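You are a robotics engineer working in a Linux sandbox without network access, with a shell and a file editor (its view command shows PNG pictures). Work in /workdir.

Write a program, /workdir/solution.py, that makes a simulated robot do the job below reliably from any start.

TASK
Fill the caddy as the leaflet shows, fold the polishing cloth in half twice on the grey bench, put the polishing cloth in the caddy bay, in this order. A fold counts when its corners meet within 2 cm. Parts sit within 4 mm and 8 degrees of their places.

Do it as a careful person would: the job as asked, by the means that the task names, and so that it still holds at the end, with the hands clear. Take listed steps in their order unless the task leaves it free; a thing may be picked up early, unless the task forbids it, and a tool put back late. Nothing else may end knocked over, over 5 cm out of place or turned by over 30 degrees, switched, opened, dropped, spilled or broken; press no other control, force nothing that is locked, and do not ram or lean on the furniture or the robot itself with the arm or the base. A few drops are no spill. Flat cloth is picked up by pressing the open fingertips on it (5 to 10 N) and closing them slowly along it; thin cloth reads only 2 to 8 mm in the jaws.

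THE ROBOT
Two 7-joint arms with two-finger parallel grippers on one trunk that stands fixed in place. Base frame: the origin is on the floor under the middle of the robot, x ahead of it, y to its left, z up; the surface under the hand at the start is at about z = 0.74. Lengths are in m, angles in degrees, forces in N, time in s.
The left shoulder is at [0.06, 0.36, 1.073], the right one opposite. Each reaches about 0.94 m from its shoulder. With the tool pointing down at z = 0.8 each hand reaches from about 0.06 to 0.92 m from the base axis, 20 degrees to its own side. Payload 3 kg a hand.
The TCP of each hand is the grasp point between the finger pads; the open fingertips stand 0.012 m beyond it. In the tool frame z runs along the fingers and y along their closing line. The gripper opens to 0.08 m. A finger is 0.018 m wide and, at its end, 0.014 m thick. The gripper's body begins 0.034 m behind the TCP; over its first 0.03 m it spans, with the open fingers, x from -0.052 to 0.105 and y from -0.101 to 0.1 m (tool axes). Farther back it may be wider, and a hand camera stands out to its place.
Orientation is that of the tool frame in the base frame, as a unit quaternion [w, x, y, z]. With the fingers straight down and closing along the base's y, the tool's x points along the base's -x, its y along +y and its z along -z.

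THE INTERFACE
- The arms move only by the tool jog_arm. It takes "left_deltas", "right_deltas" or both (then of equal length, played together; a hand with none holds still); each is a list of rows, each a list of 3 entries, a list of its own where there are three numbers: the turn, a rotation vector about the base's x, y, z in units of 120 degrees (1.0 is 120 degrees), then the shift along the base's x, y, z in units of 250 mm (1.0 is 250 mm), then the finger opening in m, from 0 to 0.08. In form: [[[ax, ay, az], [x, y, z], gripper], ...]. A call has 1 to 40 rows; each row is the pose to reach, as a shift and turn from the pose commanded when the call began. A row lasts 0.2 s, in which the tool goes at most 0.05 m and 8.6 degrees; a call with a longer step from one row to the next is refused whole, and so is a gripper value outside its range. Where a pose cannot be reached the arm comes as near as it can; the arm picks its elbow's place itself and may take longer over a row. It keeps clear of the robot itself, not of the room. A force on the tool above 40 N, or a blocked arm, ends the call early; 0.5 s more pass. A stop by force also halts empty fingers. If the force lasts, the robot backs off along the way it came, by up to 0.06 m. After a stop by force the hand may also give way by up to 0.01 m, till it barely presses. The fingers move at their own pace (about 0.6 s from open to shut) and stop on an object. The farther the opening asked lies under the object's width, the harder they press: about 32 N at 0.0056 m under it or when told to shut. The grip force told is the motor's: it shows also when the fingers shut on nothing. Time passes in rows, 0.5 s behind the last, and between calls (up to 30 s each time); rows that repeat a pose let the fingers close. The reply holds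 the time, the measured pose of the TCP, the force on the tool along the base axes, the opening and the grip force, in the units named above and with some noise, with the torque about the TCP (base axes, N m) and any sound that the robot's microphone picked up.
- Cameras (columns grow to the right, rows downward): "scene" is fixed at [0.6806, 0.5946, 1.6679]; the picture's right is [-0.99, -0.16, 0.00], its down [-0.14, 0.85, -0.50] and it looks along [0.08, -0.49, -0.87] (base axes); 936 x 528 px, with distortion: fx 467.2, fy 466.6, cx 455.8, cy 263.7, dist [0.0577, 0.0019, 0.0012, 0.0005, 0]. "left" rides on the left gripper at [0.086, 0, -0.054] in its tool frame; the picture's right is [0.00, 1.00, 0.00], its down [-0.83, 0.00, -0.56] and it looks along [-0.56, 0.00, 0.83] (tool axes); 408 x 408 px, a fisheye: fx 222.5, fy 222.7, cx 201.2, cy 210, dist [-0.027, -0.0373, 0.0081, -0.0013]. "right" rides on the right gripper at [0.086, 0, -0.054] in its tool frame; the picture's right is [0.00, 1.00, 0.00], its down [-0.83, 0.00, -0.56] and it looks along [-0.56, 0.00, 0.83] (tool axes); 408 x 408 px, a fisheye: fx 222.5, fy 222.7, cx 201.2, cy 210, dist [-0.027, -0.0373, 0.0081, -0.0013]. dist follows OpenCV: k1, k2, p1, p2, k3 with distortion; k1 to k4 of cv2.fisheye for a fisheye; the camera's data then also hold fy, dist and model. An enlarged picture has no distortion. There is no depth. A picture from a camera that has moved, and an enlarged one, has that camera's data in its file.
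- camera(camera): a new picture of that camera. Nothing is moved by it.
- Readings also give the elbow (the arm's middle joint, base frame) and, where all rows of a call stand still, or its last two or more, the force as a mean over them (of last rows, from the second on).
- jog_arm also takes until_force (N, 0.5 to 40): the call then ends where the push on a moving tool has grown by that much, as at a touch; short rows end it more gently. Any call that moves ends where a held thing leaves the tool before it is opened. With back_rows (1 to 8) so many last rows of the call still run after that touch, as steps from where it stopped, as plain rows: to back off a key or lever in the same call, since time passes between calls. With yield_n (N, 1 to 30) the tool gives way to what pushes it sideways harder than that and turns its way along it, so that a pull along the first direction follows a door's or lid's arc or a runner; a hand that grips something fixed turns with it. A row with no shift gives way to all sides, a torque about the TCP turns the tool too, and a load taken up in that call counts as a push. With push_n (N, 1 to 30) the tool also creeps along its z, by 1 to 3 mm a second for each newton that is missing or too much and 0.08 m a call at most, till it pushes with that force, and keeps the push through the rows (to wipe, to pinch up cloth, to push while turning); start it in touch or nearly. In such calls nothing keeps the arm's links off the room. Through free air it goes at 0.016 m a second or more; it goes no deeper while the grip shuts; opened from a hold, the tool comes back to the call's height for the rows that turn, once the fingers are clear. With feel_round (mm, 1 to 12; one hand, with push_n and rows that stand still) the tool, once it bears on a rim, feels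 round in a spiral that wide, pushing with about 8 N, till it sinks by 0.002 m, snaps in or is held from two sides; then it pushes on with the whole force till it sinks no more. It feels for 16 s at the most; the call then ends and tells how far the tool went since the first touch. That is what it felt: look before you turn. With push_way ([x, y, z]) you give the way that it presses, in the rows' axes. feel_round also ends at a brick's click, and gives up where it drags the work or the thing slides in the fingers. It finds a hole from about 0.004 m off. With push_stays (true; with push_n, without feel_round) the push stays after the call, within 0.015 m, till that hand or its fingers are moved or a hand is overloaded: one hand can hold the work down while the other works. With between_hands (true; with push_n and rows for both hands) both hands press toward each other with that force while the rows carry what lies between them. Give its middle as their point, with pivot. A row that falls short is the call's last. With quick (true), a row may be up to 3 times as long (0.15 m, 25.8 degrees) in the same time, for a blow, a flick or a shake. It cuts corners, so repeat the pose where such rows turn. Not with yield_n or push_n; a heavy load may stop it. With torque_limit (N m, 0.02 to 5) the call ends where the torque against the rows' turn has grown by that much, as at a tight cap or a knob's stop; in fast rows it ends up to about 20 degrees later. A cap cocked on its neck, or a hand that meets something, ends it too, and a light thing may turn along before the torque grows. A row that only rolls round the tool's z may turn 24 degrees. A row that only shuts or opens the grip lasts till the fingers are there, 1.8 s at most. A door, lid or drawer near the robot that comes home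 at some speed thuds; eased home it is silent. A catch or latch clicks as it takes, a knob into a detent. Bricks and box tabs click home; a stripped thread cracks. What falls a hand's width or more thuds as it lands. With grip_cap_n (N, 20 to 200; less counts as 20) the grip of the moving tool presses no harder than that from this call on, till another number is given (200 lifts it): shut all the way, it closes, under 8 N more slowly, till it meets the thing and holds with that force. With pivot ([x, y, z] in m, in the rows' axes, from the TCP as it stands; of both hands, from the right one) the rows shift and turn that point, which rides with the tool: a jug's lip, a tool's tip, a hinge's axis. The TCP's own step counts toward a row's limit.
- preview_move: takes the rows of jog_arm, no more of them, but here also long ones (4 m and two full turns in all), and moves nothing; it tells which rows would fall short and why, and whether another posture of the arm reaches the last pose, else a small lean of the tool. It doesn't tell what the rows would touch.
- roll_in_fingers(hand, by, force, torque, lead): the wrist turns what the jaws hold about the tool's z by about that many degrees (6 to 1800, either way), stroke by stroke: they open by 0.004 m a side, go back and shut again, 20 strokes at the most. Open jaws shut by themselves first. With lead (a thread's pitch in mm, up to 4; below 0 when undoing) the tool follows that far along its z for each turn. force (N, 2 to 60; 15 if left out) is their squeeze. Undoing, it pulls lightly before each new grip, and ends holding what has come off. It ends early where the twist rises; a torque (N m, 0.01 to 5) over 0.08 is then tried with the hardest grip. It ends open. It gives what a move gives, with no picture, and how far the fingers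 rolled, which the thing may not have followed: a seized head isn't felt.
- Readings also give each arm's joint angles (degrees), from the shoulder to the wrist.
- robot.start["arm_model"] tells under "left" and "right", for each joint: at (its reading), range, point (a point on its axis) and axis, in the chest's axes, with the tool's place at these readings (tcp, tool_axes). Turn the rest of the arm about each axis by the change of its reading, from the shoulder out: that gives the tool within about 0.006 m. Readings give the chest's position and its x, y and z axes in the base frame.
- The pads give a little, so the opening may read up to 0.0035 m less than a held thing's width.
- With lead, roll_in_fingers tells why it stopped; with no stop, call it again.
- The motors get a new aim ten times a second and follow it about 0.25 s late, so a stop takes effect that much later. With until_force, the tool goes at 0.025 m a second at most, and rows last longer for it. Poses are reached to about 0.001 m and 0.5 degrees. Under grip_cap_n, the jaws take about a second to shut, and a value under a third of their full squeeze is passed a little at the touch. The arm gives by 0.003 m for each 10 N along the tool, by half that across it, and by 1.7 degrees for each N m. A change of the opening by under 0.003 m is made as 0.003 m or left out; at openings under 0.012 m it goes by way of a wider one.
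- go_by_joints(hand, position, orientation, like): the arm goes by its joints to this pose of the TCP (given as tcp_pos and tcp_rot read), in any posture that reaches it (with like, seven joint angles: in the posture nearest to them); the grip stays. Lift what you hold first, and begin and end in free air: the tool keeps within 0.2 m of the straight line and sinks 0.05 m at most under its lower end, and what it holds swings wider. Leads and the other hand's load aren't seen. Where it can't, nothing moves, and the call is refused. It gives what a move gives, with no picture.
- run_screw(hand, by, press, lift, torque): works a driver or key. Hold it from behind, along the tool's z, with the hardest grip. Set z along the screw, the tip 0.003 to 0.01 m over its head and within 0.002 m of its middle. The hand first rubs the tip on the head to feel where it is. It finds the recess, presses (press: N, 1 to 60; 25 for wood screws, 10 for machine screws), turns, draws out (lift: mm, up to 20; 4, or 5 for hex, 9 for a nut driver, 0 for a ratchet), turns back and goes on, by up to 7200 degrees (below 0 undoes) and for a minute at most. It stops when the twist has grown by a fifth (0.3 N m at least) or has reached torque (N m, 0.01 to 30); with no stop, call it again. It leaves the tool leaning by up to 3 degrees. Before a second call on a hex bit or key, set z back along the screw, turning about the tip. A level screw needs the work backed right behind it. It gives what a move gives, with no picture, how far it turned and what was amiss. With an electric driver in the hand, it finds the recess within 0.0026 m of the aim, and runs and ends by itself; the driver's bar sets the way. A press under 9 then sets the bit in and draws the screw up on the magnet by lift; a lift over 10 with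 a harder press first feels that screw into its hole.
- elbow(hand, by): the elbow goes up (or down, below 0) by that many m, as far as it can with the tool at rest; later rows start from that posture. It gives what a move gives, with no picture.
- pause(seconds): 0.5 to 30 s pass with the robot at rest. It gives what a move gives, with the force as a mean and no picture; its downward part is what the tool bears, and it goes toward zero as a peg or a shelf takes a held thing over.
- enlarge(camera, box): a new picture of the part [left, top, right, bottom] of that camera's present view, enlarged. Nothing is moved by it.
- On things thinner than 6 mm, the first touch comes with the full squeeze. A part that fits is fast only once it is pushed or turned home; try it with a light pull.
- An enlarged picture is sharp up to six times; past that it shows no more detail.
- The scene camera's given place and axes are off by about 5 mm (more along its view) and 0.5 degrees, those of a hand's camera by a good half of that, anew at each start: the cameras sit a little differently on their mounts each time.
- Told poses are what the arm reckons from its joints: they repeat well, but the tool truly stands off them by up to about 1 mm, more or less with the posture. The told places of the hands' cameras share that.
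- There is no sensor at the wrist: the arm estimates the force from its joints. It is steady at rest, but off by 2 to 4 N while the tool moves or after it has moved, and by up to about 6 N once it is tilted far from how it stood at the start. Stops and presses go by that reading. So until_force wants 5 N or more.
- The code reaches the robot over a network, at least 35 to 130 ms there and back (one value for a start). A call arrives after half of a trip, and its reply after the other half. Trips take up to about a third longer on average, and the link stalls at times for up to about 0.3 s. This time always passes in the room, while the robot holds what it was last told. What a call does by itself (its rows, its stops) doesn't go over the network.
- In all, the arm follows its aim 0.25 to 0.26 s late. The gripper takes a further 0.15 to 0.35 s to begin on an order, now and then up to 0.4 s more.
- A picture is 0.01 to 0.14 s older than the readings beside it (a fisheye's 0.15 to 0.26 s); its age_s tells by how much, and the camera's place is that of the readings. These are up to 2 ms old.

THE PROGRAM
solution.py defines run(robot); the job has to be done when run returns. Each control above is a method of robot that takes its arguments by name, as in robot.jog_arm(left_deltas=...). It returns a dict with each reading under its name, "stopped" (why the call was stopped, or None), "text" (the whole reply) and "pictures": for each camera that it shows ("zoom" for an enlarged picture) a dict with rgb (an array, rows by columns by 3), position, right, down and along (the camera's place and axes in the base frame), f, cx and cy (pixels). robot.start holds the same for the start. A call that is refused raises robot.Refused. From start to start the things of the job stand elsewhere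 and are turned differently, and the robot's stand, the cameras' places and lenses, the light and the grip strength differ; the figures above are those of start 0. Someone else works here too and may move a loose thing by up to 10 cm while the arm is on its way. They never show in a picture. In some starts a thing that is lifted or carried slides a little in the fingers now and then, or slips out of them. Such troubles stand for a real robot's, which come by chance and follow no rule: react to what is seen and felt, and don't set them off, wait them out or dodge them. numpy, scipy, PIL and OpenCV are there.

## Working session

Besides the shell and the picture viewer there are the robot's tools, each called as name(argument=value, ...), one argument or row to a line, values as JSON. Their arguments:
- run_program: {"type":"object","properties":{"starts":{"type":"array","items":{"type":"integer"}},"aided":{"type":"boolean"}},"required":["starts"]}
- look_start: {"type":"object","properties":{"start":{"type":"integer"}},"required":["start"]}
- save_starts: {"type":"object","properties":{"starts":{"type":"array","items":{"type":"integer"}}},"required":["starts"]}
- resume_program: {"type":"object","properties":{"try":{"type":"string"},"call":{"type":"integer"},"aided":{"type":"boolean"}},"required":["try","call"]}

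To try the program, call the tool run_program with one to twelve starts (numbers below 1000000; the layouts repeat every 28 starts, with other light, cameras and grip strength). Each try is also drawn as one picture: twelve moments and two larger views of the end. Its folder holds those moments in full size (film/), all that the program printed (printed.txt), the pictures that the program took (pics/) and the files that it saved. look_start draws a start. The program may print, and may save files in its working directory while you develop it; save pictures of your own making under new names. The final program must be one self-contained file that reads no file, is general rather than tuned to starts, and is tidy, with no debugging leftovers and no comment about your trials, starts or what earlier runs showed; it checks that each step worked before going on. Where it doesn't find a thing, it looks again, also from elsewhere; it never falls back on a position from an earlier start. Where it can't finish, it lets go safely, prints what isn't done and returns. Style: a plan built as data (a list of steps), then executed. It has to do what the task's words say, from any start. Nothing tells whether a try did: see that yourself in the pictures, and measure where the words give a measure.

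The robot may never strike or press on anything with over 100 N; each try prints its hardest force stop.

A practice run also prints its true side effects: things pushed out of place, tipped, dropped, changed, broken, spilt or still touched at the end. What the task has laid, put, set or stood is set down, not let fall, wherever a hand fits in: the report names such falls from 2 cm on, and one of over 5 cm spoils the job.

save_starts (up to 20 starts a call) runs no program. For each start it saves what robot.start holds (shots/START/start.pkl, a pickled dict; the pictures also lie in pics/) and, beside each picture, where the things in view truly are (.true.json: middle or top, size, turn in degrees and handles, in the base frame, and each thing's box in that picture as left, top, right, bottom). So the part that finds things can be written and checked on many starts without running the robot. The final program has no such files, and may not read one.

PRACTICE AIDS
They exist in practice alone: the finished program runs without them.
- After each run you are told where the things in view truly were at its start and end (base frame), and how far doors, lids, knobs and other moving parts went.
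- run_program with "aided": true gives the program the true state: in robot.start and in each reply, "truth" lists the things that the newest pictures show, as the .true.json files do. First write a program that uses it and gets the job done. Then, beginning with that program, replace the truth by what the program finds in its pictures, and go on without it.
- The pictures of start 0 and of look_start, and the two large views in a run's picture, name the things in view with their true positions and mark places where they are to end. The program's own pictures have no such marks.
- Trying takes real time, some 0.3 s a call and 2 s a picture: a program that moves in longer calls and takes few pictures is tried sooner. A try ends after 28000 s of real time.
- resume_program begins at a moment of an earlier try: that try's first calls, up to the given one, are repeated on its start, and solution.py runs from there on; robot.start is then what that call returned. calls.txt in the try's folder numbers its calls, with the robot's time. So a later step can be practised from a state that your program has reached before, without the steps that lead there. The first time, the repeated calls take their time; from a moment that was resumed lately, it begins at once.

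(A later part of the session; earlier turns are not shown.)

```bash
cd /workdir; cat src/e_parts.py
```

```text
# ---------------------------------------------------------------- the bench

class Bench:
    """What is known of the work place, and the looks that find it out."""

    def __init__(self, rig):
        self.rig = rig
        self.front = None
        self.caddy = None
        self.heap = np.empty((0, 2))
        self.standing = {}
        self.seated = set()

    def point(self, depth, y, height=0.0):
        return np.array([self.front + depth, y, BENCH + height])

    def look_at(self, hand, target, distance, yaw=0.0, pitch=0.0, zoom=None):
        """A picture of the target, enlarged to the given radius around it, if any."""
        pose = viewpoint(hand, target, distance, yaw, pitch, self.rig.aim[hand].grip)
        self.rig.go({hand: pose.level(max(pose.p[2], CLEAR_HEIGHT))})
        return self.rig.look(hand, None if zoom is None else ring(target, zoom))

    def measure(self):
        """Finds the front edge, and from views of it how each hand camera sits on its mount."""
        self.rig.park("left")
        for x, y in ((0.45, -0.05), (0.38, -0.1), (0.55, -0.1), (0.62, -0.2)):
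            self.rig.go({"right": Pose.pitched([x, y, 1.02], 0, -15)})
            self.front = find_front(self.rig.look("right"))
            if self.front:
                break
        else:
            raise Setback("the bench's front edge is not in sight")
        for hand in HANDS[::-1]:
            self.rig.mount[hand], pictures = np.zeros(6), []
            for depth, height, yaw, pitch in ((0.1, 0.3, 0, -15), (0.11, 0.135, 0, -20), (0.14, 0.135, 90, -10),
                                              (0.02, 0.135, 90, -10), (0.03, 0.135, 175, 0)):
                self.rig.go({hand: Pose.pitched(self.point(depth, 0.03 * SIDE[hand], height), -SIDE[hand] * yaw, pitch)})
                pictures.append(self.rig.look(hand))
            self.rig.mount[hand], self.front = fit_mount(pictures, self.front)
            self.rig.park(hand)

    def find_caddy(self):
        views = [(self.point(0.27, 0.33), 0.42, 0), (self.point(0.35, 0.33), 0.45, -30), (self.point(0.2, 0.45), 0.42, 20),
                 (self.point(0.25, 0.18), 0.42, -20)]
        if self.caddy:
            views.insert(0, (at(self.caddy.centre, BENCH), 0.4, 0))
        for target, distance, yaw in views:
            picture = self.look_at("left", target, distance, yaw)
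            self.note_heap(picture)
            caddy = find_caddy(picture, self.front, self.caddy if self.seated else None)
            if caddy:
                self.caddy = caddy
                return caddy
        raise Setback("the caddy is not in sight")

    def note_heap(self, picture):
        view = Map(picture, self.point(0.22, 0), (0.25, 0.4), BENCH + 0.01, 0.005)
        mask = ndimage.binary_opening(view.cloth)
        if mask.sum() > 200 and view.seen[ndimage.binary_dilation(mask, iterations=2)].all():
            self.heap = view.xy[mask]

    def find_part(self, part):
        """Looks where the part was last seen, then all over the bench."""
        views = [("right", self.point(0.2, -0.25), 0.34, -45), ("right", self.point(0.15, -0.05), 0.34, 20),
                 ("right", self.point(0.3, -0.28), 0.36, 30), ("left", self.point(0.15, 0.1), 0.34, -20),
                 ("left", self.point(0.2, 0.38), 0.36, 30), ("left", self.point(0.35, 0.2), 0.38, -30)]
        if part in self.standing:
            xy = self.standing.pop(part)
            hand = "left" if xy[1] > -0.12 else "right"
            views.insert(0, (hand, at(xy, BENCH + 0.04), 0.24, azimuth(hand, xy) - 30))
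        for hand, target, distance, yaw in views:
            picture = self.look_at(hand, target, distance, yaw, 14)
            self.note_heap(picture)
            sightings = {other: find_part(picture, other, self.front) for other in PARTS if other not in self.seated}
            self.standing.update({other: seen.foot[:2] for other, seen in sightings.items() if seen})
            if sightings[part]:
                return sightings[part]
        raise Setback(f"the {part.name} is not in sight")

    def locate(self, hand, part, rough):
        """The part at its true height, which two views from different sides give."""
        views = []
        for turn in (-65, 25):
            target = rough.point(part.colour_middle)
            picture = self.look_at(hand, target, 0.23, azimuth(hand, target) + SIDE[hand] * turn)
            rough = find_part(picture, part, self.front, may_stand=rough.upright)
            if rough is None:
                raise Setback(f"the {part.name} is no longer where it was")
            views.append((picture.eye, rough.point(part.colour_middle)))
        level = rough.point(part.colour_middle)[2]
        rise = min(np.arange(0, 0.05, 0.002), key=lambda z: length(cast(*views[0], level + z) - cast(*views[1], level + z)))
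        return find_part(picture, part, self.front, BENCH + rise, rough.upright) or rough

    def others(self, part):
        """Where the other parts stand, as far as that is known."""
        places = {**self.standing, **{seated: self.caddy.socket(seated) for seated in self.seated}}
        return {other: xy for other, xy in places.items() if other != part}

    def room_at(self, xy, part):
        """The distance from xy to the nearest known thing other than the part."""
        return min(self.caddy.outside(xy), length(np.vstack([self.heap, *self.others(part).values(), xy + 1]) - xy).min())

    def gap(self, points, part):
        """How far the points keep from the caddy and from the other parts, up to 0.012 m."""
        gaps = [np.maximum(length(points[..., :2] - xy) - other.radius, points[..., 2] - CADDY_FLOOR - other.height)
                for other, xy in self.others(part).items()]
        return min(0.012, np.min([self.caddy.gap(points), *gaps]))


# ---------------------------------------------------------------- filling the caddy

class Filler:
    """Brings the parts to their sockets; the right hand passes on what the left one cannot reach."""

    def __init__(self, rig, bench):
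        self.rig, self.bench = rig, bench
        self.foot = np.zeros(3)    # of the held part, in the tool frame
        self.pitch = 0             # with which the hand holds that part upright
        self.caddy_drawn = False
        self.begun = set()
        self.tried = []            # where the fingers have failed to take a part

    def seat(self, part):
        bench = self.bench
        if bench.caddy is None:
            bench.find_caddy()
        if part in self.begun and self.is_seated(part):
            return
        self.begun.add(part)
        for _ in range(8):
            sighting = bench.find_part(part)
            hand = "left" if sighting.foot[1] > -0.12 else "right"
            if not sighting.upright or bench.caddy.outside(sighting.foot[:2]) < 0.02:
                sighting = bench.locate(hand, part, sighting)
            foot = sighting.foot
            if not sighting.upright:
                self.take_lying(hand, part, sighting)
            elif hand == "right" or not reaches("left", Pose(foot + 0.06 * UP, azimuth("left", foot))):
                self.pick(hand, part, foot)
                self.set_on_bench(hand, part)
            else:
                self.insert(part, foot)
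                if self.is_seated(part):
                    return
        raise Setback(f"the {part.name} does not come to stand in its socket")

    def is_seated(self, part):
        """Whether the part shows in its socket; one that was not felt to go in has to show there from two sides."""
        bench = self.bench
        socket = bench.find_caddy().socket(part)
        turns, limit = ((0,), 0.008) if part in bench.seated else ((0, -50), 0.0045)
        pictures = (bench.look_at("left", at(socket, CADDY_TOP + 0.02), 0.22, azimuth("left", socket) + turn, 12)
                    for turn in turns)
        bench.seated.discard(part)
        if all(socket_miss(picture, part, socket) < limit for picture in pictures):
            bench.seated.add(part)
            bench.standing.pop(part, None)
        return part in bench.seated

    def grasp(self, hand, part, foot, pitch=None):
        """The yaw and pitch that hold the part upright on that spot, with the hand clear of the other parts."""
        points, options = [foot + UP * (part.grip_height + rise) for rise in (0, 0.11)], []
        for turn in range(-180, 101, 10):
            yaw = azimuth(hand, foot) + SIDE[hand] * turn
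            lean = least_pitch(hand, points, yaw) if pitch is None else pitch
            if lean is not None and all(reaches(hand, Pose.pitched(p, yaw, lean)) for p in points):
                gap = self.bench.gap(Pose.pitched(points[0], yaw, lean).underside, part)
                options.append((abs(lean) + abs(turn) / 5 + 10 * (abs(turn) > 60) - 1500 * gap, yaw, lean))
        if not options:
            raise Setback(f"the {hand} hand cannot hold the {part.name} there")
        return min(options)[1:]

    def pick(self, hand, part, foot, pitch=None):
        """Takes the standing part from above, looking again on the way."""
        bench, rig = self.bench, self.rig
        yaw, self.pitch = self.grasp(hand, part, foot, pitch)
        pose = Pose.pitched(foot + UP * part.grip_height, yaw, self.pitch, 2 * part.radius + 0.036)
        rig.go({hand: pose.up(0.075)})
        sighting = find_part(rig.look(hand), part, bench.front, foot[2])
        if not sighting or not sighting.upright or length(sighting.foot - foot) > 0.02:
            raise Setback(f"the {part.name} is no longer where it was")
        pose = pose.shifted(sighting.foot - foot)
        rig.move({hand: pose.up(part.height - part.grip_height + 0.02)})
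        self.take(hand, part, pose, sighting.foot)

    def take(self, hand, part, pose, foot):
        """Lowers the hand to the pose and grips; notes where the foot is in the tool."""
        rig = self.rig
        self.tried.append(pose.p)
        if rig.feel(hand, pose, 8) and rig.aim[hand].p[2] > pose.p[2] + 0.005:
            raise Setback(f"the fingers met something above the {part.name}")
        rig.grip(hand, 0, grip_cap_n=40)
        if abs(rig.width(hand) - 2 * part.radius) > 0.005:
            rig.grip(hand, pose.grip)
            raise Setback(f"the fingers missed the {part.name}")
        held = rig.measured(hand)
        self.foot = (foot - held.p) @ held.axes * [1, 0, 1]
        self.tried = []

    def holding_at(self, hand, part, place):
        """The pose that holds the part upright with its foot at the place."""
        pose = Pose.pitched(place, *self.grasp(hand, part, place, self.pitch), 0)
        return pose.shifted(-pose.axes @ self.foot)

    def foot_now(self, hand):
        held = self.rig.measured(hand)
        return held.p + held.axes @ self.foot

    def carry(self, hand, pose):
        self.rig.go({hand: pose}, clear=BENCH + 0.115 - (pose.axes @ self.foot)[2])

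    def let_go(self, hand, part):
        self.rig.grip(hand, 2 * part.radius + 0.022)
        self.rig.move({hand: self.rig.aim[hand].level(CLEAR_HEIGHT)})

    def set_on_bench(self, hand, part):
        """Sets the held part down as it was taken, on a free spot that both hands reach."""
        bench = self.bench
        spots = [bench.point(depth, y) for depth in np.arange(0.08, 0.2, 0.03) for y in np.arange(-0.09, 0.1, 0.03)]
        spot = max(spots, key=lambda p: min(bench.room_at(p[:2], part), 0.085) - 0.1 * length(p - bench.point(0.08, 0)))
        pose = self.holding_at(hand, part, spot)
        self.carry(hand, pose.up(0.025))
        if not self.rig.feel(hand, pose.up(-0.015)):
            raise Setback(f"the {part.name} did not come down on the bench")
        self.let_go(hand, part)
        bench.standing[part] = spot[:2]

    def failures_at(self, pose):
        return sum(length(pose.p - p) < 0.007 for p in self.tried)

    def take_lying(self, hand, part, sighting):
        """Stands the lying part up, with the camera toward its top; from a cramped place it is only moved clear."""
        bench = self.bench
        spot = sighting.point(0.045) + UP * max(0, 0.014 - part.radius)
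        outward = azimuth(hand, spot)
        twist = SIDE[hand] * (wrist_yaw(hand, spot, angle_of(-sighting.axis)) - outward)
        pose = within_reach(hand, Pose(spot, outward + SIDE[hand] * np.clip(twist, -199, 109), grip=2 * part.radius + 0.024))
        room = min(bench.room_at(sighting.point(along)[:2], part) for along in (0, part.height / 2, part.height))
        if (room < 0.02 or bench.gap(pose.underside, part) < 0.005 or pose.underside[:, 2].min() < BENCH - 0.002
                or self.failures_at(pose) or not reaches(hand, pose)):
            return self.move_clear(hand, part, sighting)
        self.rig.go({hand: pose.up(0.035)})
        self.take(hand, part, pose, sighting.foot)
        self.pitch = pose.lean @ heading(pose.yaw) - 90
        self.stand_by_edge(hand, part)

    def move_clear(self, hand, part, sighting):
        """Takes the lying part wherever the fingers have room, and lays it on a free spot."""
        options = []
        for along, flip, skew, pitch in product(np.arange(0.012, 0.063, 0.01), (0, 180), range(-40, 41, 20), (-40, -20, 0, 15)):
            spot, foot = (sighting.point(along) + UP * rise for rise in (0.005, -part.radius))
            yaw = wrist_yaw(hand, spot, angle_of(sighting.axis) + flip + skew)
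            pose = within_reach(hand, Pose.pitched(spot, yaw, pitch, 2 * part.radius + 0.014 + abs(skew) / 1500))
            rise = max(0, foot[2] + 0.002 - pose.underside[:, 2].min())
            gap = min(self.bench.gap(pose.up(rise).but(grip=opening).underside, part) for opening in (pose.grip, 2 * part.radius))
            if reaches(hand, pose) and rise < 0.005 and gap > 0.002:
                cost = (abs(skew) + length(pose.lean)) / 10 + 100 * abs(along - part.colour_middle) - 2000 * min(gap, 0.006)
                options.append((cost + 10 * self.failures_at(pose), pose.up(rise), foot))
        if not options or len(self.tried) % 4 == 3:
            return self.roll_out(hand, part, sighting)
        _, pose, foot = min(options, key=lambda option: option[0])
        self.rig.go({hand: pose.up(0.035)})
        self.take(hand, part, pose, foot)
        self.pitch = pose.lean @ heading(pose.yaw)
        self.set_on_bench(hand, part)

    def roll_out(self, hand, part, sighting):
        """Presses the shut fingers on a part that lies along a wall, and rolls it away from there."""
        rig, bench = self.rig, self.bench
        middle, across = sighting.point(0.035), np.cross(UP, sighting.axis)
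        away = max(across, -across, key=lambda way: bench.gap(middle + np.outer(np.arange(0.008, 0.03, 0.002), way), part)
                   - 0.001 * length(middle + way - SHOULDER[hand]))
        self.tried = []
        for lead, turn in product(np.arange(-0.008, 0.012, 0.001), (0, 180, 90, 270)):
            pose = within_reach(hand, Pose(middle + lead * away + UP * (part.radius + 0.01),
                                           wrist_yaw(hand, middle, angle_of(sighting.axis) + turn), grip=0.002))
            overlap = ((middle - pose.underside[len(HAND_BODY):]) @ away).max()
            if reaches(hand, pose) and overlap > 0.003 and bench.gap(pose.underside, part) > 0.002:
                rig.go({hand: pose.up(0.02)})
                rig.feel(hand, pose.up(-0.006), 5)
                rolled = rig.aim[hand].shifted(2 * (overlap - 0.001) * away)
                return rig.move({hand: [rolled, rolled.up(0.01)]}, step=0.003)
        raise Setback(f"the fingers have no room at the {part.name}")

    def stand_by_edge(self, hand, part):
        """Stands a part that is held from its side; the hand lies level for it, off the bench's front edge."""
        bench, rig = self.bench, self.rig
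        spot = max((bench.point(0.04, y) for y in np.arange(-0.06, 0.07, 0.03)),
                   key=lambda p: min(bench.room_at(p[:2], part), 0.1) - 0.1 * abs(p[1]))
        pose = Pose.pitched(spot, -210 * SIDE[hand], self.pitch, 0)
        pose = pose.shifted(-pose.axes @ self.foot)
        over = Pose(at(spot, BENCH + 0.22), -180 * SIDE[hand], grip=0)
        rig.go({hand: over}, clear=BENCH + 0.16)
        if not rig.swing(hand, pose.up(0.12), flipped=True):
            raise Setback(f"the hand cannot turn the {part.name} upright")
        rig.move({hand: pose.up(0.025)}, step=0.025)
        if not rig.feel(hand, pose.up(-0.02)):
            raise Setback(f"the {part.name} did not come down on the bench")
        rig.grip(hand, 0.07)
        back = rig.aim[hand].shifted(-0.045 * pose.axes[:, 2])
        rig.move({hand: [back, back.up(0.14)]}, step=0.025)
        rig.swing(hand, over)
        bench.standing[part] = spot[:2]

    def put_down(self, part):
        """Stands the part on the bench if a hand still holds it, and takes the hands away."""
        for hand in HANDS:
            if self.rig.aim[hand].grip == 0 and self.rig.width(hand) > part.radius:
                (self.set_on_bench if self.pitch > -55 else self.stand_by_edge)(hand, part)
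        self.rig.park(*HANDS)

    def draw_caddy(self, socket):
        """Takes the caddy by a wall and slides it a little nearer."""
        rig, caddy = self.rig, self.bench.find_caddy()
        walls = [(caddy.point(along, across), caddy.yaw + turn + flip) for flip in (0, 180)
                 for along, across, turn in ((-0.098, -0.05, 90), (0.098, -0.05, 90), (0, -0.126, 0))]
        poses = [Pose(at(xy, CADDY_FLOOR + 0.017), wrist_yaw("left", xy, yaw), grip=0.034) for xy, yaw in walls]
        pose = min(poses, key=lambda p: length(p.p - SHOULDER["left"]) + (not reaches("left", p)))
        rig.go({"left": within_reach("left", pose.up(0.035))})
        if rig.feel("left", within_reach("left", pose), 8):
            raise Setback("the fingers met something above the caddy's wall")
        rig.grip("left", 0, grip_cap_n=30)
        self.caddy_drawn = rig.width("left") > 0.0007
        if self.caddy_drawn:
            rig.travel({"left": rig.aim["left"].shifted(at(-0.04 * heading(azimuth("left", socket)), 0))}, step=0.008)
        rig.grip("left", 0.02)
        self.bench.find_caddy()

    def insert(self, part, foot):
        """The left hand lines the part's foot up with the socket by sight and lowers it in."""
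        bench, rig = self.bench, self.rig
        socket = bench.find_caddy().socket(part)
        if not self.caddy_drawn and not reaches("left", Pose.pitched(at(socket, 0.8), azimuth("left", socket), 22)):
            self.draw_caddy(socket)
            socket = bench.caddy.socket(part)
        self.pick("left", part, foot, self.grasp("left", part, at(socket, CADDY_FLOOR))[1])
        for nudge in [np.zeros(2)] * 3 + list(0.0015 * heading(np.arange(0, 360, 60))):
            above = self.holding_at("left", part, at(socket, CADDY_FLOOR)).up(0.06)
            if length(above.p - rig.aim["left"].p) > 0.01:
                self.carry("left", above)
            foot = self.foot_now("left")
            picture = rig.look("left", np.vstack([ring(foot, 0.035), ring(at(socket, CADDY_TOP), 0.03)]))
            seen = find_socket(picture, part, socket)
            if seen is None:
                self.carry("left", above.up(0.08))
                socket = bench.find_caddy().socket(part)
                continue
            socket, foot, held = seen, find_foot(picture, part, foot), rig.measured("left")
            if foot is not None:
                self.foot = (foot - held.p) @ held.axes
            if self.lower_into(at(socket + nudge, CADDY_TOP)):
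                self.let_go("left", part)
                bench.seated.add(part)
                return
        raise Setback(f"the {part.name} does not go into its socket")

    def lower_into(self, mouth):
        """Lowers the foot through the mouth; where it meets the rim instead, learns its height and lifts it again."""
        rig = self.rig
        for _ in range(3):
            miss = mouth + UP * 0.018 - self.foot_now("left")
            if length(miss[:2]) > 0.0003 or abs(miss[2]) > 0.002:
                rig.move({"left": rig.aim["left"].shifted(miss)}, step=0.015, rest=2)
        rig.feel("left", rig.aim["left"].up(-0.046))
        depth = CADDY_TOP - self.foot_now("left")[2]
        if depth > 0.012:
            return True
        if abs(depth) > 0.003:
            self.foot = self.foot + UP * depth @ rig.measured("left").axes
        rig.move({"left": rig.aim["left"].up(0.04)}, rest=2)
        return False
```

```bash
cd /workdir; cat src/f_fold.py
```

```text
# ---------------------------------------------------------------- handling the cloth

STRIP_OVERHANG = 0.021
CORNER_OVERHANG = 0.032
SPLAY = 10
HALF_SPAN = 0.052
# The stations of a hand: place along its way, height and perhaps lean.
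LAY_AWAY = ((0.02, 0.32), (0.17, 0.13), (0.285, 0.04), (0.32, 0.018))
LAY_TOWARD = ((0.36, 0.32), (0.2, 0.13), (0.07, 0.04), (0.03, 0.018))
FOLD_ARC = ((-0.238, 0.06, 35), (-0.178, 0.115, 15), (-0.128, 0.135, -5), (-0.078, 0.11, -25), (-0.028, 0.06, -35),
            (-0.001, 0.028, -25))
BAY_ARC = ((-0.085, 0.25, 0), (-0.092, 0.205, 0), (-0.058, 0.15, 15), (0.02, 0.075, 20), (0.075, 0.03, 20))


class Handler:
    """The single moves with the cloth: looking, pinching, shoving, scooping and putting down."""

    def __init__(self, rig, bench):
        self.rig, self.bench = rig, bench
        self.last_seen = None
        self.doubted = None    # the cloth's middle when it last seemed to have moved

    @property
    def lane(self):
        """The y at which the cloth is worked on, with room for the left hand beside the caddy."""
        caddy = self.bench.caddy
        return min(-0.04, caddy.border()[:, 1].min() - 0.195, min(caddy.socket(part)[1] for part in PARTS) - 0.29)

    def look(self):
        """The whole cloth from above: where it was last, or wherever else it turns up."""
        bench = self.bench
        spots = [bench.point(depth, y)[:2] for y in (0, -0.22, 0.25) for depth in (0.2, 0.03)]
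        for spot in ([] if self.last_seen is None else [self.last_seen]) + spots:
            for distance in (0.38, 0.4, 0.44):
                picture = bench.look_at("left" if spot[1] > 0.1 else "right", at(spot, BENCH), distance, 0, -10, 0.22)
                cloth = find_cloth(picture, spot, bench.front)
                if cloth is None:
                    break
                spot = self.last_seen = cloth.centre
                if cloth.whole and spot[0] < bench.front - 0.04:
                    raise Unfinished("the cloth has fallen off the bench")
                if cloth.whole:
                    return cloth
        raise Setback("the cloth is not in sight")

    def workable(self, poses):
        """Whether the hands can work on the bench in these poses, clear of the caddy and its parts."""
        caddy = self.bench.caddy
        return all(reaches(hand, pose) and 0.02 < pose.p[0] - self.bench.front < 0.38 and pose.p[1] > -0.36
                   and caddy.outside(pose.p[:2]) > 0.04
                   and min(length(caddy.socket(part) - pose.p[:2]) for part in PARTS) > 0.15
                   for hand, pose in poses.items())

    @staticmethod
    def middle_line(cloth):
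        """The poses that pinch up the flat cloth at the middle of its left and its right side."""
        tips = cloth.tips()
        ends = {"left": tips[[0, 3]].mean(0), "right": tips[[1, 2]].mean(0)}
        inward = {hand: unit(ends[other_hand(hand)] - ends[hand]) for hand in HANDS}
        return {hand: Pose(at(ends[hand] + 0.02 * inward[hand], TOUCH), angle_of(inward[hand]), grip=0.044)
                for hand in HANDS}

    def hover(self, cloth, poses, span=0.09):
        """Brings the hands over their poses, and makes sure that the cloth is still there."""
        self.rig.go({hand: pose.up(0.08) for hand, pose in poses.items()})
        self.check_place(cloth, poses, span)

    def check_place(self, cloth, poses, span):
        """A tall heap looks different from near by; one that a second look found unmoved passes."""
        if self.doubted is not None and length(cloth.centre - self.doubted) < 0.004:
            return
        hand, pose = next(iter(poses.items()))
        if not lies_as_before(self.rig.look(hand), cloth, pose.p, span, self.bench.front):
            self.doubted = cloth.centre
            raise Setback("the cloth is no longer where it was")

    def holds(self, hand):
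        return self.rig.aim[hand].grip == 0 and self.rig.width(hand) > 0.0007

    def check_hold(self, *hands):
        if not all(map(self.holds, hands)):
            raise Undone("the cloth is not in the fingers")

    def pinch(self, cloth, poses, span=0.09):
        """Presses the open fingertips on the cloth, closes them along it and lifts it a little."""
        rig, empty = self.rig, poses
        self.hover(cloth, poses, span)
        for force in (7, 9, 10):
            rig.move({hand: [rig.aim[hand].but(grip=pose.grip), pose.up(0.006)] for hand, pose in empty.items()}, step=0.03)
            rig.press(empty, force, 7)
            for _ in range(3):
                if not rig.travel({hand: rig.aim[hand].but(grip=0) for hand in empty}, rest=1, push_n=force, grip_cap_n=60):
                    break
            rig.travel({hand: pose.but(grip=0).up(0.025) for hand, pose in empty.items()}, step=0.01, rest=2)
            empty = {hand: pose for hand, pose in poses.items() if not self.holds(hand)}
            if not empty:
                return
        rig.move({hand: pose.but(grip=0).up(0.006) for hand, pose in poses.items()}, step=0.01)
        self.release(poses, 0.03)
        raise Setback("the fingers come up without the cloth")

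    def shove(self, hand, cloth, path):
        """Presses the open fingers on the cloth at the first pose, and slides it with them through the others."""
        rig = self.rig
        self.hover(cloth, {hand: path[0]}, 0.09 if cloth.area > 0.035 else 0.03)
        rig.move({hand: path[0].up(0.006)}, step=0.02)
        rig.press([hand], 7, 7)
        rig.move({hand: [pose.level(rig.aim[hand].p[2]) for pose in path[1:]]}, step=0.02, turn=7, push_n=7)
        rig.move({hand: rig.aim[hand].up(0.06)}, rest=2)
        self.last_seen = cloth.centre + path[-1].p[:2] - path[0].p[:2]

    def pat(self, hand, cloth, pose, force):
        """Presses the cloth flat under the fingertips."""
        rig = self.rig
        self.hover(cloth, {hand: pose})
        rig.move({hand: pose}, step=0.02)
        rig.press([hand], force, 6)
        rig.move({hand: rig.aim[hand].up(0.06)}, step=0.02, rest=2)

    @staticmethod
    def facing_away(hand, p, lean, splay=0):
        """The shut hand with its camera on the outer side, leaning along x and splayed from the other hand."""
        return Pose.pitched(p, -90 * SIDE[hand], splay, 0).tipped((lean, 0))

    def scoop(self, cloth, places, splay=0):
        """Takes what hangs over the front edge by its two faces; places gives each hand's y."""
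        rig, front = self.rig, self.bench.front
        poses = {hand: self.facing_away(hand, self.bench.point(-0.001, y, 0.007), np.interp(front, [0.28, 0.33], [29, 35]),
                                        splay) for hand, y in places.items()}

        def stage(behind, opening, back=0.0):
            return {hand: pose.shifted(-behind * pose.axes[:, 2] - [back, 0, 0]).but(grip=opening)
                    for hand, pose in poses.items()}

        start = stage(0.004, 0.056, 0.012)
        apart = {hand: pose.shifted([0.02, 0.07 * SIDE[hand], 0.13]) for hand, pose in start.items()}
        rig.go({hand: pose.shifted([0.05, 0, 0.02]).but(lean=(0, 0)) for hand, pose in apart.items()})
        for hand, pose in apart.items():
            rig.swing(hand, pose, flipped=True)
        rig.move({hand: pose.up(0.08) for hand, pose in start.items()}, rest=2)
        self.check_place(cloth, start, 0.09)
        rig.move(start, step=0.03)
        for behind, opening in ((0.004, 0.056), (0.004, 0.03), (0.012, 0.024)):
            rig.move(stage(behind, opening))
        rig.move(stage(0.012, 0), grip_cap_n=40)
        if not all(map(self.holds, places)):
            rig.move({hand: [rig.aim[hand].but(grip=0.056), stage(0.004, 0.056, 0.03)[hand]] for hand in places})
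            rig.move({hand: [pose.up(0.03), pose.up(0.08)] for hand, pose in stage(0.02, 0.056, 0.03).items()})
            raise Setback("the fingers missed what hangs over the edge")

    def between(self, depth, height, span, lean=0.0):
        """The poses in which the two hands hold the cloth square across the lane."""
        return {hand: over_bench(hand, Pose(self.bench.point(depth, self.lane + SIDE[hand] * span / 2, height),
                                            -90 * SIDE[hand], (lean, 0), 0)) for hand in HANDS}

    def carry(self, span, stations, step):
        """Carries the cloth in both hands through the stations: depth, height and perhaps lean."""
        poses = [self.between(depth, height, span, *lean) for depth, height, *lean in stations]
        self.rig.move({hand: [pair[hand] for pair in poses] for hand in HANDS}, step=step)
        self.check_hold(*HANDS)

    def release(self, hands, opening, away=(0, 0, 0.01)):
        rig = self.rig
        rig.travel({hand: rig.aim[hand].but(grip=opening) for hand in hands})
        rig.move({hand: [rig.aim[hand].shifted(away), rig.aim[hand].shifted(away).up(0.04)] for hand in hands}, step=0.01)

    def put_down(self):
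        """Lays whatever the hands still hold on the bench, and takes them away."""
        rig, bench = self.rig, self.bench
        holding = [hand for hand in HANDS if self.holds(hand)]
        for hand in HANDS:
            if hand not in holding:
                rig.travel({hand: rig.aim[hand].but(grip=0.04)})
                if len(holding) == 1:
                    rig.park(hand)
        if len(holding) == 2:
            self.carry(length(rig.aim["left"].p - rig.aim["right"].p), [(0.08, 0.25), (0.25, 0.025)], 0.03)
        elif holding:
            hand = holding[0]
            path = [Pose(bench.point(0.17, self.lane - 0.02 + SIDE[hand] * y, height), -90 * SIDE[hand], grip=0)
                    for y, height in ((-0.14, 0.42), (0.14, 0.14), (0.16, 0.03))]
            rig.move({hand: [over_bench(hand, pose) for pose in (rig.aim[hand].level(BENCH + 0.42), *path)]}, step=0.03)
        if holding:
            self.release(holding, 0.04)
            self.last_seen = bench.point(0.17, self.lane)[:2]


class Spreader:
    """Gets the cloth to lie flat and square in the lane, however it lies at first."""

    def __init__(self, handler):
        self.handler, self.rig, self.bench = handler, handler.rig, handler.bench
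        self.tried = []
        self.free_side = 180    # the way from the side that hung free when the cloth was last laid out

    def spread(self):
        handler = self.handler
        relaid = squared = 0
        for laid in range(16):
            cloth = handler.look()
            ready = (cloth.is_flat and max(corner.flaw for corner in cloth.quad()) < 1.65 + 0.1 * laid
                     and abs(cloth.facing(0)) < 20 and handler.workable(handler.middle_line(cloth)))
            if self.bench.caddy.outside(cloth.centre) < 0.04:
                self.fetch(cloth)
            elif ready and abs(cloth.skew) < 0.01 + 0.004 * squared:
                return
            elif ready:
                squared += 1
                self.square_up(cloth)
            elif relaid < 5 and any(self.relay(cloth, way) for way in (self.free_side, 180 - self.free_side)):
                relaid += 1
            else:
                relaid = 0
                self.peel(cloth)
        raise Setback("the cloth does not come to lie flat")

    def fetch(self, cloth):
        """Lifts the cloth off the caddy and lays it in the lane."""
        spot = cloth.centre
        self.handler.pinch(cloth, {"left": within_reach("left", Pose(at(spot, CADDY_FLOOR + 0.02), self.bench.caddy.yaw, grip=0.05))}, 0.02)
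        self.handler.put_down()

    def draw_in(self, cloth):
        """Slides the cloth to where both hands reach all of it."""
        handler = self.handler
        heaped = cloth.area < 0.6 * CLOTH_SIDE ** 2
        shift = np.array([min(self.bench.front + 0.19, 0.64), handler.lane + 0.04 * heaped]) - cloth.centre
        shift[0] = max(shift[0], self.bench.front + 0.03 - cloth.outline[:, 0].min())
        spot = cloth.centre + unit(shift) * 0.35 * ((cloth.outline - cloth.centre) @ unit(shift)).max()
        hand = "left" if spot[1] > 0 else "right"
        yaw = azimuth(hand, spot) + (angle_of(shift) - azimuth(hand, spot) + 90) % 180 - 90
        pitch = least_pitch(hand, [at(spot, TOUCH), at(spot + shift, TOUCH)], yaw) or 0
        handler.shove(hand, cloth, [Pose.pitched(at(xy, TOUCH), yaw, pitch) for xy in (spot, spot + shift)])

    @staticmethod
    def edge_pinch(corner, index):
        """The pose that pinches up one edge right by the corner, with the camera on the corner's side."""
        along, inward = corner.edges[index], corner.edges[1 - index]
        return Pose(at(corner.tip + 0.02 * along + 0.014 * inward, TOUCH), angle_of(along), grip=0.04)

    def peel(self, cloth):
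        """Lifts one corner until the next one comes free, takes that too and lays the cloth out from the two."""
        handler, rig = self.handler, self.rig
        corner = min(cloth.corners() or cloth.quad(), key=lambda c: c.flaw - 6 * length(c.tip - cloth.centre)
                     + sum(length(c.tip - tip) < 0.02 for tip in self.tried))
        index = np.argmax(abs(corner.edges[:, 1]))
        first = "left" if corner.edges[index, 1] < 0 else "right"
        pose = self.edge_pinch(corner, index)
        if not all(handler.workable({first: pose.up(rise)}) for rise in (0, 0.14)):
            return self.draw_in(cloth)
        self.tried.append(corner.tip)
        handler.pinch(cloth, {first: pose}, 0.03)
        second = other_hand(first)
        for way, pull, height in ((0, 0.055, 0.14), (0, 0.085, 0.16), (-50, 0.14, 0.14), (50, 0.14, 0.14)):
            held = pose.but(p=at(pose.p[:2] + pull * heading(SIDE[first] * (90 + way)), BENCH + height), grip=0)
            held.p[0] = np.clip(held.p[0], self.bench.front + 0.08, self.bench.front + 0.33)
            rig.move({first: within_reach(first, held)}, step=0.025)
            handler.check_hold(first)
            if self.take_next_corner(second, held.p):
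                break
        else:
            return handler.put_down()
        self.lay_out(away=corner.edges[1 - index, 0] < 0)

    def take_next_corner(self, hand, held):
        """Looks for a corner at the end of an edge that runs to the held one, and pinches it."""
        handler, bench = self.handler, self.bench
        target = at(held[:2] + [-0.02, 0.22 * SIDE[hand]], BENCH)
        self.rig.go({hand: viewpoint(hand, target + [0, 0.03 * SIDE[hand], 0], 0.28, 0, 0)})
        cloth = find_cloth(self.rig.look(hand, ring(target, 0.15)), target, bench.front)
        for corner in cloth.corners() if cloth else []:
            leads = corner.chords @ unit(held[:2] - corner.tip)
            index = np.argmax(leads)
            pose = self.edge_pinch(corner, index)
            if (corner.flaw < 2.2 and 0.21 < length(held - at(corner.tip, BENCH)) < 0.3
                    and leads[index] > 0.78 and SIDE[hand] * (pose.p - held)[1] > 0.15 and handler.workable({hand: pose})):
                handler.pinch(cloth, {hand: pose}, 0.025)
                return True
        return False

    def lay_out(self, away):
        """Lifts the cloth by two corners, draws the edge between them straight and trails the cloth on to the bench."""
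        handler, rig = self.handler, self.rig
        depth = np.mean([rig.aim[hand].p[0] for hand in HANDS]) - self.bench.front
        handler.carry(0.22, [(depth, 0.2), (0.1, 0.33)], 0.025)
        rig.travel(handler.between(0.1, 0.33, 0.256), step=0.003, until_force=5)
        handler.carry(length(rig.aim["left"].p - rig.aim["right"].p) - 0.003, LAY_AWAY if away else LAY_TOWARD, 0.03)
        handler.release(HANDS, 0.036)
        handler.last_seen = self.bench.point(0.19, handler.lane)[:2]
        self.free_side = 0 if away else 180

    def relay(self, cloth, way):
        """Lays the cloth out anew from its near corners (way 0) or its far ones (180); false if they are not fit."""
        corners = dict(zip(HANDS, sorted(cloth.quad(way)[:2], key=lambda corner: -corner.tip[1])))
        across = corners["left"].tip - corners["right"].tip
        if (cloth.area < 0.6 * CLOTH_SIDE ** 2 or not 0.255 < length(across) < 0.315
                or max(corner.flaw for corner in corners.values()) > 2.4):
            return False
        inward = heading(angle_of(across) - 90 + way)
        poses = {hand: self.edge_pinch(replace(corner, edges=np.array([-SIDE[hand] * unit(across), inward])), 0)
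                 for hand, corner in corners.items()}
        if self.handler.workable(poses):
            self.handler.pinch(cloth, poses, 0.04)
            self.lay_out(away=way == 180)
        else:
            self.draw_in(cloth)
        return True

    def square_up(self, cloth):
        """Strokes the two blunt corners of the skewed cloth apart."""
        rig = self.rig
        tips = cloth.tips()[[3, 1] if cloth.skew > 0 else [0, 2]]
        ways = {hand: SIDE[hand] * unit(tips[0] - tips[1]) for hand in HANDS}
        poses = {hand: over_bench(hand, Pose(at(tip - 0.06 * ways[hand], TOUCH + 0.004), -45 * SIDE[hand], grip=0.002))
                 for hand, tip in zip(HANDS, tips)}
        self.handler.hover(cloth, poses)
        rig.move(poses, step=0.03)
        rig.press(HANDS, 5, 5)
        stroke = 0.002 + 0.38 * abs(cloth.skew)
        rig.move({hand: rig.aim[hand].shifted(at(stroke * ways[hand], 0)) for hand in HANDS}, step=0.005, push_n=5)
        rig.move({hand: rig.aim[hand].up(0.06) for hand in HANDS}, rest=2)


class Folder:
    """Folds the flat cloth in half twice and lays it in the bay."""

    def __init__(self, handler):
        self.handler, self.rig, self.bench = handler, handler.rig, handler.bench
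        self.way = 0.0                        # the heading of the side that is to be taken next
        self.size = np.full(2, CLOTH_SIDE)    # along that heading and across it

    def look_at_fold(self):
        """The folded cloth, which must still have its size."""
        cloth = self.handler.look()
        self.way = cloth.facing(self.way)
        hangs = cloth.outline[:, 0].min() < self.bench.front
        if abs(cloth.sides(self.way) - self.size[[1, 0, 1, 0]]).max() > (0.03 if hangs else 0.016):
            raise Undone("the folded cloth's corners do not meet")
        return cloth

    def note_fold(self, way, size):
        self.way, self.size = way, np.array(size) + 0.005
        self.size = self.look_at_fold().sides(self.way).reshape(2, 2).mean(0)[::-1]

    def fold_once(self):
        """Lifts the cloth by its middle line and draws it back on to the bench over the front edge."""
        handler = self.handler
        cloth = handler.look()
        poses = handler.middle_line(cloth)
        if not cloth.is_flat or not handler.workable(poses):
            raise Undone("the cloth does not lie flat within reach")
        handler.pinch(cloth, poses)
        span = length(poses["left"].p - poses["right"].p)
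        end = next((depth for depth in np.arange(0.197, 0.155, -0.01)
                    if all(pose.lean[0] < -20 for pose in handler.between(depth, 0.032, span, -25).values())), 0.157)
        handler.carry(span, [(cloth.centre[0] - self.bench.front, 0.16), (-0.023, 0.16), (-0.023, 0.045)], 0.03)
        handler.carry(span, [(0.007, 0.03), (0.077, 0.025), (end - 0.03, 0.025), (end, 0.032, -25)], 0.02)
        handler.release(HANDS, 0.012, (0.025, 0, 0.008))
        handler.last_seen = self.bench.point(end - 0.065, handler.lane)[:2]
        self.note_fold(270, (CLOTH_SIDE, CLOTH_SIDE / 2))

    def hang_over(self, by_corner, y):
        """Turns and slides the cloth till the side to be taken, or its left corner, hangs over the front edge."""
        slant, overhang, yaw = (45, CORNER_OVERHANG, 180) if by_corner else (0, STRIP_OVERHANG, 90)
        extent = length(self.size) if by_corner else self.size[0]
        for _ in range(5):
            cloth = self.look_at_fold()
            back = cloth.tips(self.way)[by_corner:2].mean(0)
            turn = 180 - slant - self.way
            if abs(turn) < 3 and abs(back[0] - extent + overhang - self.bench.front) < 0.005 and abs(back[1] - y) < 0.03:
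                return cloth, back
            end = Pose(at(self.bench.point(extent / 2 - overhang, y), TOUCH), yaw)
            start = Pose(at(back + heading(self.way + slant) * extent / 2, TOUCH), yaw - turn)
            turned = [end.shifted([0.05, 0, 0])] if abs(turn) > 20 else []
            self.handler.shove("right", cloth, [start, *turned, end])
            self.way = 180.0 - slant
        raise Setback("the cloth does not come to hang over the edge")

    def fold_again(self):
        """Takes one end of the strip in both hands and lays it on the other."""
        handler, rig, bench = self.handler, self.rig, self.bench
        cloth, far = self.hang_over(False, min(0, handler.lane + 0.07))
        margin = self.size[0] - (far[0] - bench.front)
        y = far[1] + np.tan(np.radians(self.way)) * (bench.front - far[0])
        handler.scoop(cloth, {hand: y + SIDE[hand] * HALF_SPAN for hand in HANDS}, SPLAY)

        def arc(hand, end):
            return [handler.facing_away(hand, at(end + [x, SIDE[hand] * (HALF_SPAN + 0.002)], BENCH + height), lean, SPLAY)
                    for x, height, lean in FOLD_ARC]

        drag = next((shift for shift in np.arange(0, 0.1, 0.01)
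                     if all(reaches(hand, pose) for hand in HANDS for pose in arc(hand, far - [shift + 0.015, 0]))), 0.1)
        far = far - [drag, 0]
        rig.move({hand: [rig.aim[hand].shifted([-drag, 0, 0.005]), *arc(hand, far - [margin, 0])[:3]] for hand in HANDS},
                 step=0.02, rest=2)
        handler.check_hold(*HANDS)
        corners = {hand: self.far_corner(hand, far + [0, SIDE[hand] * self.size[1] / 2]) for hand in HANDS}
        far = np.mean(list(corners.values()), 0)
        rig.move({hand: [within_reach(hand, pose) for pose in arc(hand, [0.7 * x + 0.3 * far[0] - margin, 0] + far * [0, 1])[3:]]
                  for hand, (x, _) in corners.items()}, step=0.018)
        handler.check_hold(*HANDS)
        handler.release(HANDS, 0.016, (0.015, 0, 0.02))
        handler.last_seen = far - [0.07, 0]
        self.note_fold(0, (CLOTH_SIDE / 2, CLOTH_SIDE / 2))

    def far_corner(self, hand, guess):
        """The corner of the strip's far end on this hand's side, seen while the hands hold up the other end."""
        strip = find_cloth(self.rig.look(hand, ring(at(guess, BENCH), 0.07)), guess, self.bench.front)
        tip = strip.corner(np.argmax(strip.outline @ heading(45 * SIDE[hand]))).tip if strip else None
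        if tip is None or length(tip - guess) > 0.035:
            raise Undone("the strip's far end is not where it should be")
        return tip

    def crease(self):
        """Presses the second fold flat, so that it does not spring open."""
        cloth = self.look_at_fold()
        spine = cloth.tips(self.way)[:2].mean(0) + 0.012 * heading(self.way)
        self.handler.pat("right", cloth, Pose(at(spine, TOUCH + 0.006), self.way), 10)

    @staticmethod
    def way_into(caddy):
        """The poses that trail the hanging packet along a diagonal of the bay, away from the sockets."""
        options = []
        for way in caddy.yaw - np.array([45, 135]):
            trail, yaw = heading(way), wrist_yaw("left", caddy.bay, way + 90)
            path = [Pose(at(caddy.bay + trail * along, BENCH + height), yaw, -trail * lean, 0)
                    for along, height, lean in BAY_ARC]
            leaning = [within_reach("left", pose) for pose in path]
            if all(reaches("left", pose) for pose in leaning):
                options.append((leaning[-1].turn_to(path[-1]) + abs(yaw + 60) / 100, leaning))
        if not options:
            raise Unfinished("the bay is out of reach")
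        return min(options, key=lambda option: option[0])[1]

    def stow(self):
        """Takes the packet by the corner in which all the cloth's corners lie, and lays it in the bay."""
        handler, rig, bench = self.handler, self.rig, self.bench
        cloth, back = self.hang_over(True, min(-0.02, handler.lane + 0.05))
        y = back[1] + np.tan(np.radians(self.way) + np.arctan2(*self.size[::-1])) * (bench.front - back[0])
        bench.find_caddy()
        handler.scoop(cloth, {"left": y})
        rig.move({"left": [handler.facing_away("left", bench.point(depth, y, height), lean)
                           for depth, height, lean in ((0.02, 0.1, 25), (0.09, 0.21, 0), (0.09, 0.33, 0))]}, step=0.025)
        for _ in range(3):
            path = self.way_into(bench.caddy)
            rig.move({"left": within_reach("left", path[0].level(BENCH + 0.33))}, step=0.025, turn=6, rest=4)
            caddy = find_caddy(rig.look("left"), bench.front, bench.caddy)
            if caddy and length(caddy.border() - bench.caddy.border()).max() < 0.01:
                break
            bench.find_caddy()
        rig.move({"left": path}, step=0.018)
        handler.check_hold("left")
        handler.release(["left"], 0.02, at(0.01 * heading(path[-1].yaw - 90), 0.025))
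        handler.last_seen, self.way = bench.caddy.bay, path[-1].yaw + 45

    def settle(self):
        """Makes sure that the packet lies within the bay's walls, and slides it there if it does not."""
        for _ in range(3):
            caddy = self.bench.find_caddy()
            cloth = self.look_at_fold()
            if caddy.outside(cloth.centre) > 0:
                raise Undone("the cloth is not in the caddy")
            if caddy.outside_bay(cloth.outline).max() < 0.004:
                return
            yaw = wrist_yaw("left", caddy.bay, caddy.yaw + 90)
            path = [Pose(at(xy, TOUCH + 0.006), turn, grip=0.06)
                    for xy, turn in ((cloth.centre, cloth.facing(yaw)), (caddy.bay, yaw))]
            self.handler.shove("left", cloth, [within_reach("left", pose) for pose in path])
        raise Setback("the cloth does not come to lie within the bay")

    def smooth(self):
        """Presses the corner flat by which the packet was carried."""
        cloth = self.look_at_fold()
        outward = self.way - 135
        spot = cloth.tips(self.way)[1] - 0.026 * heading(outward)
        pose = Pose(at(spot, TOUCH + 0.012), wrist_yaw("left", spot, outward + 90), grip=0.002)
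        self.handler.pat("left", cloth, within_reach("left", pose), 7)
        self.settle()
```

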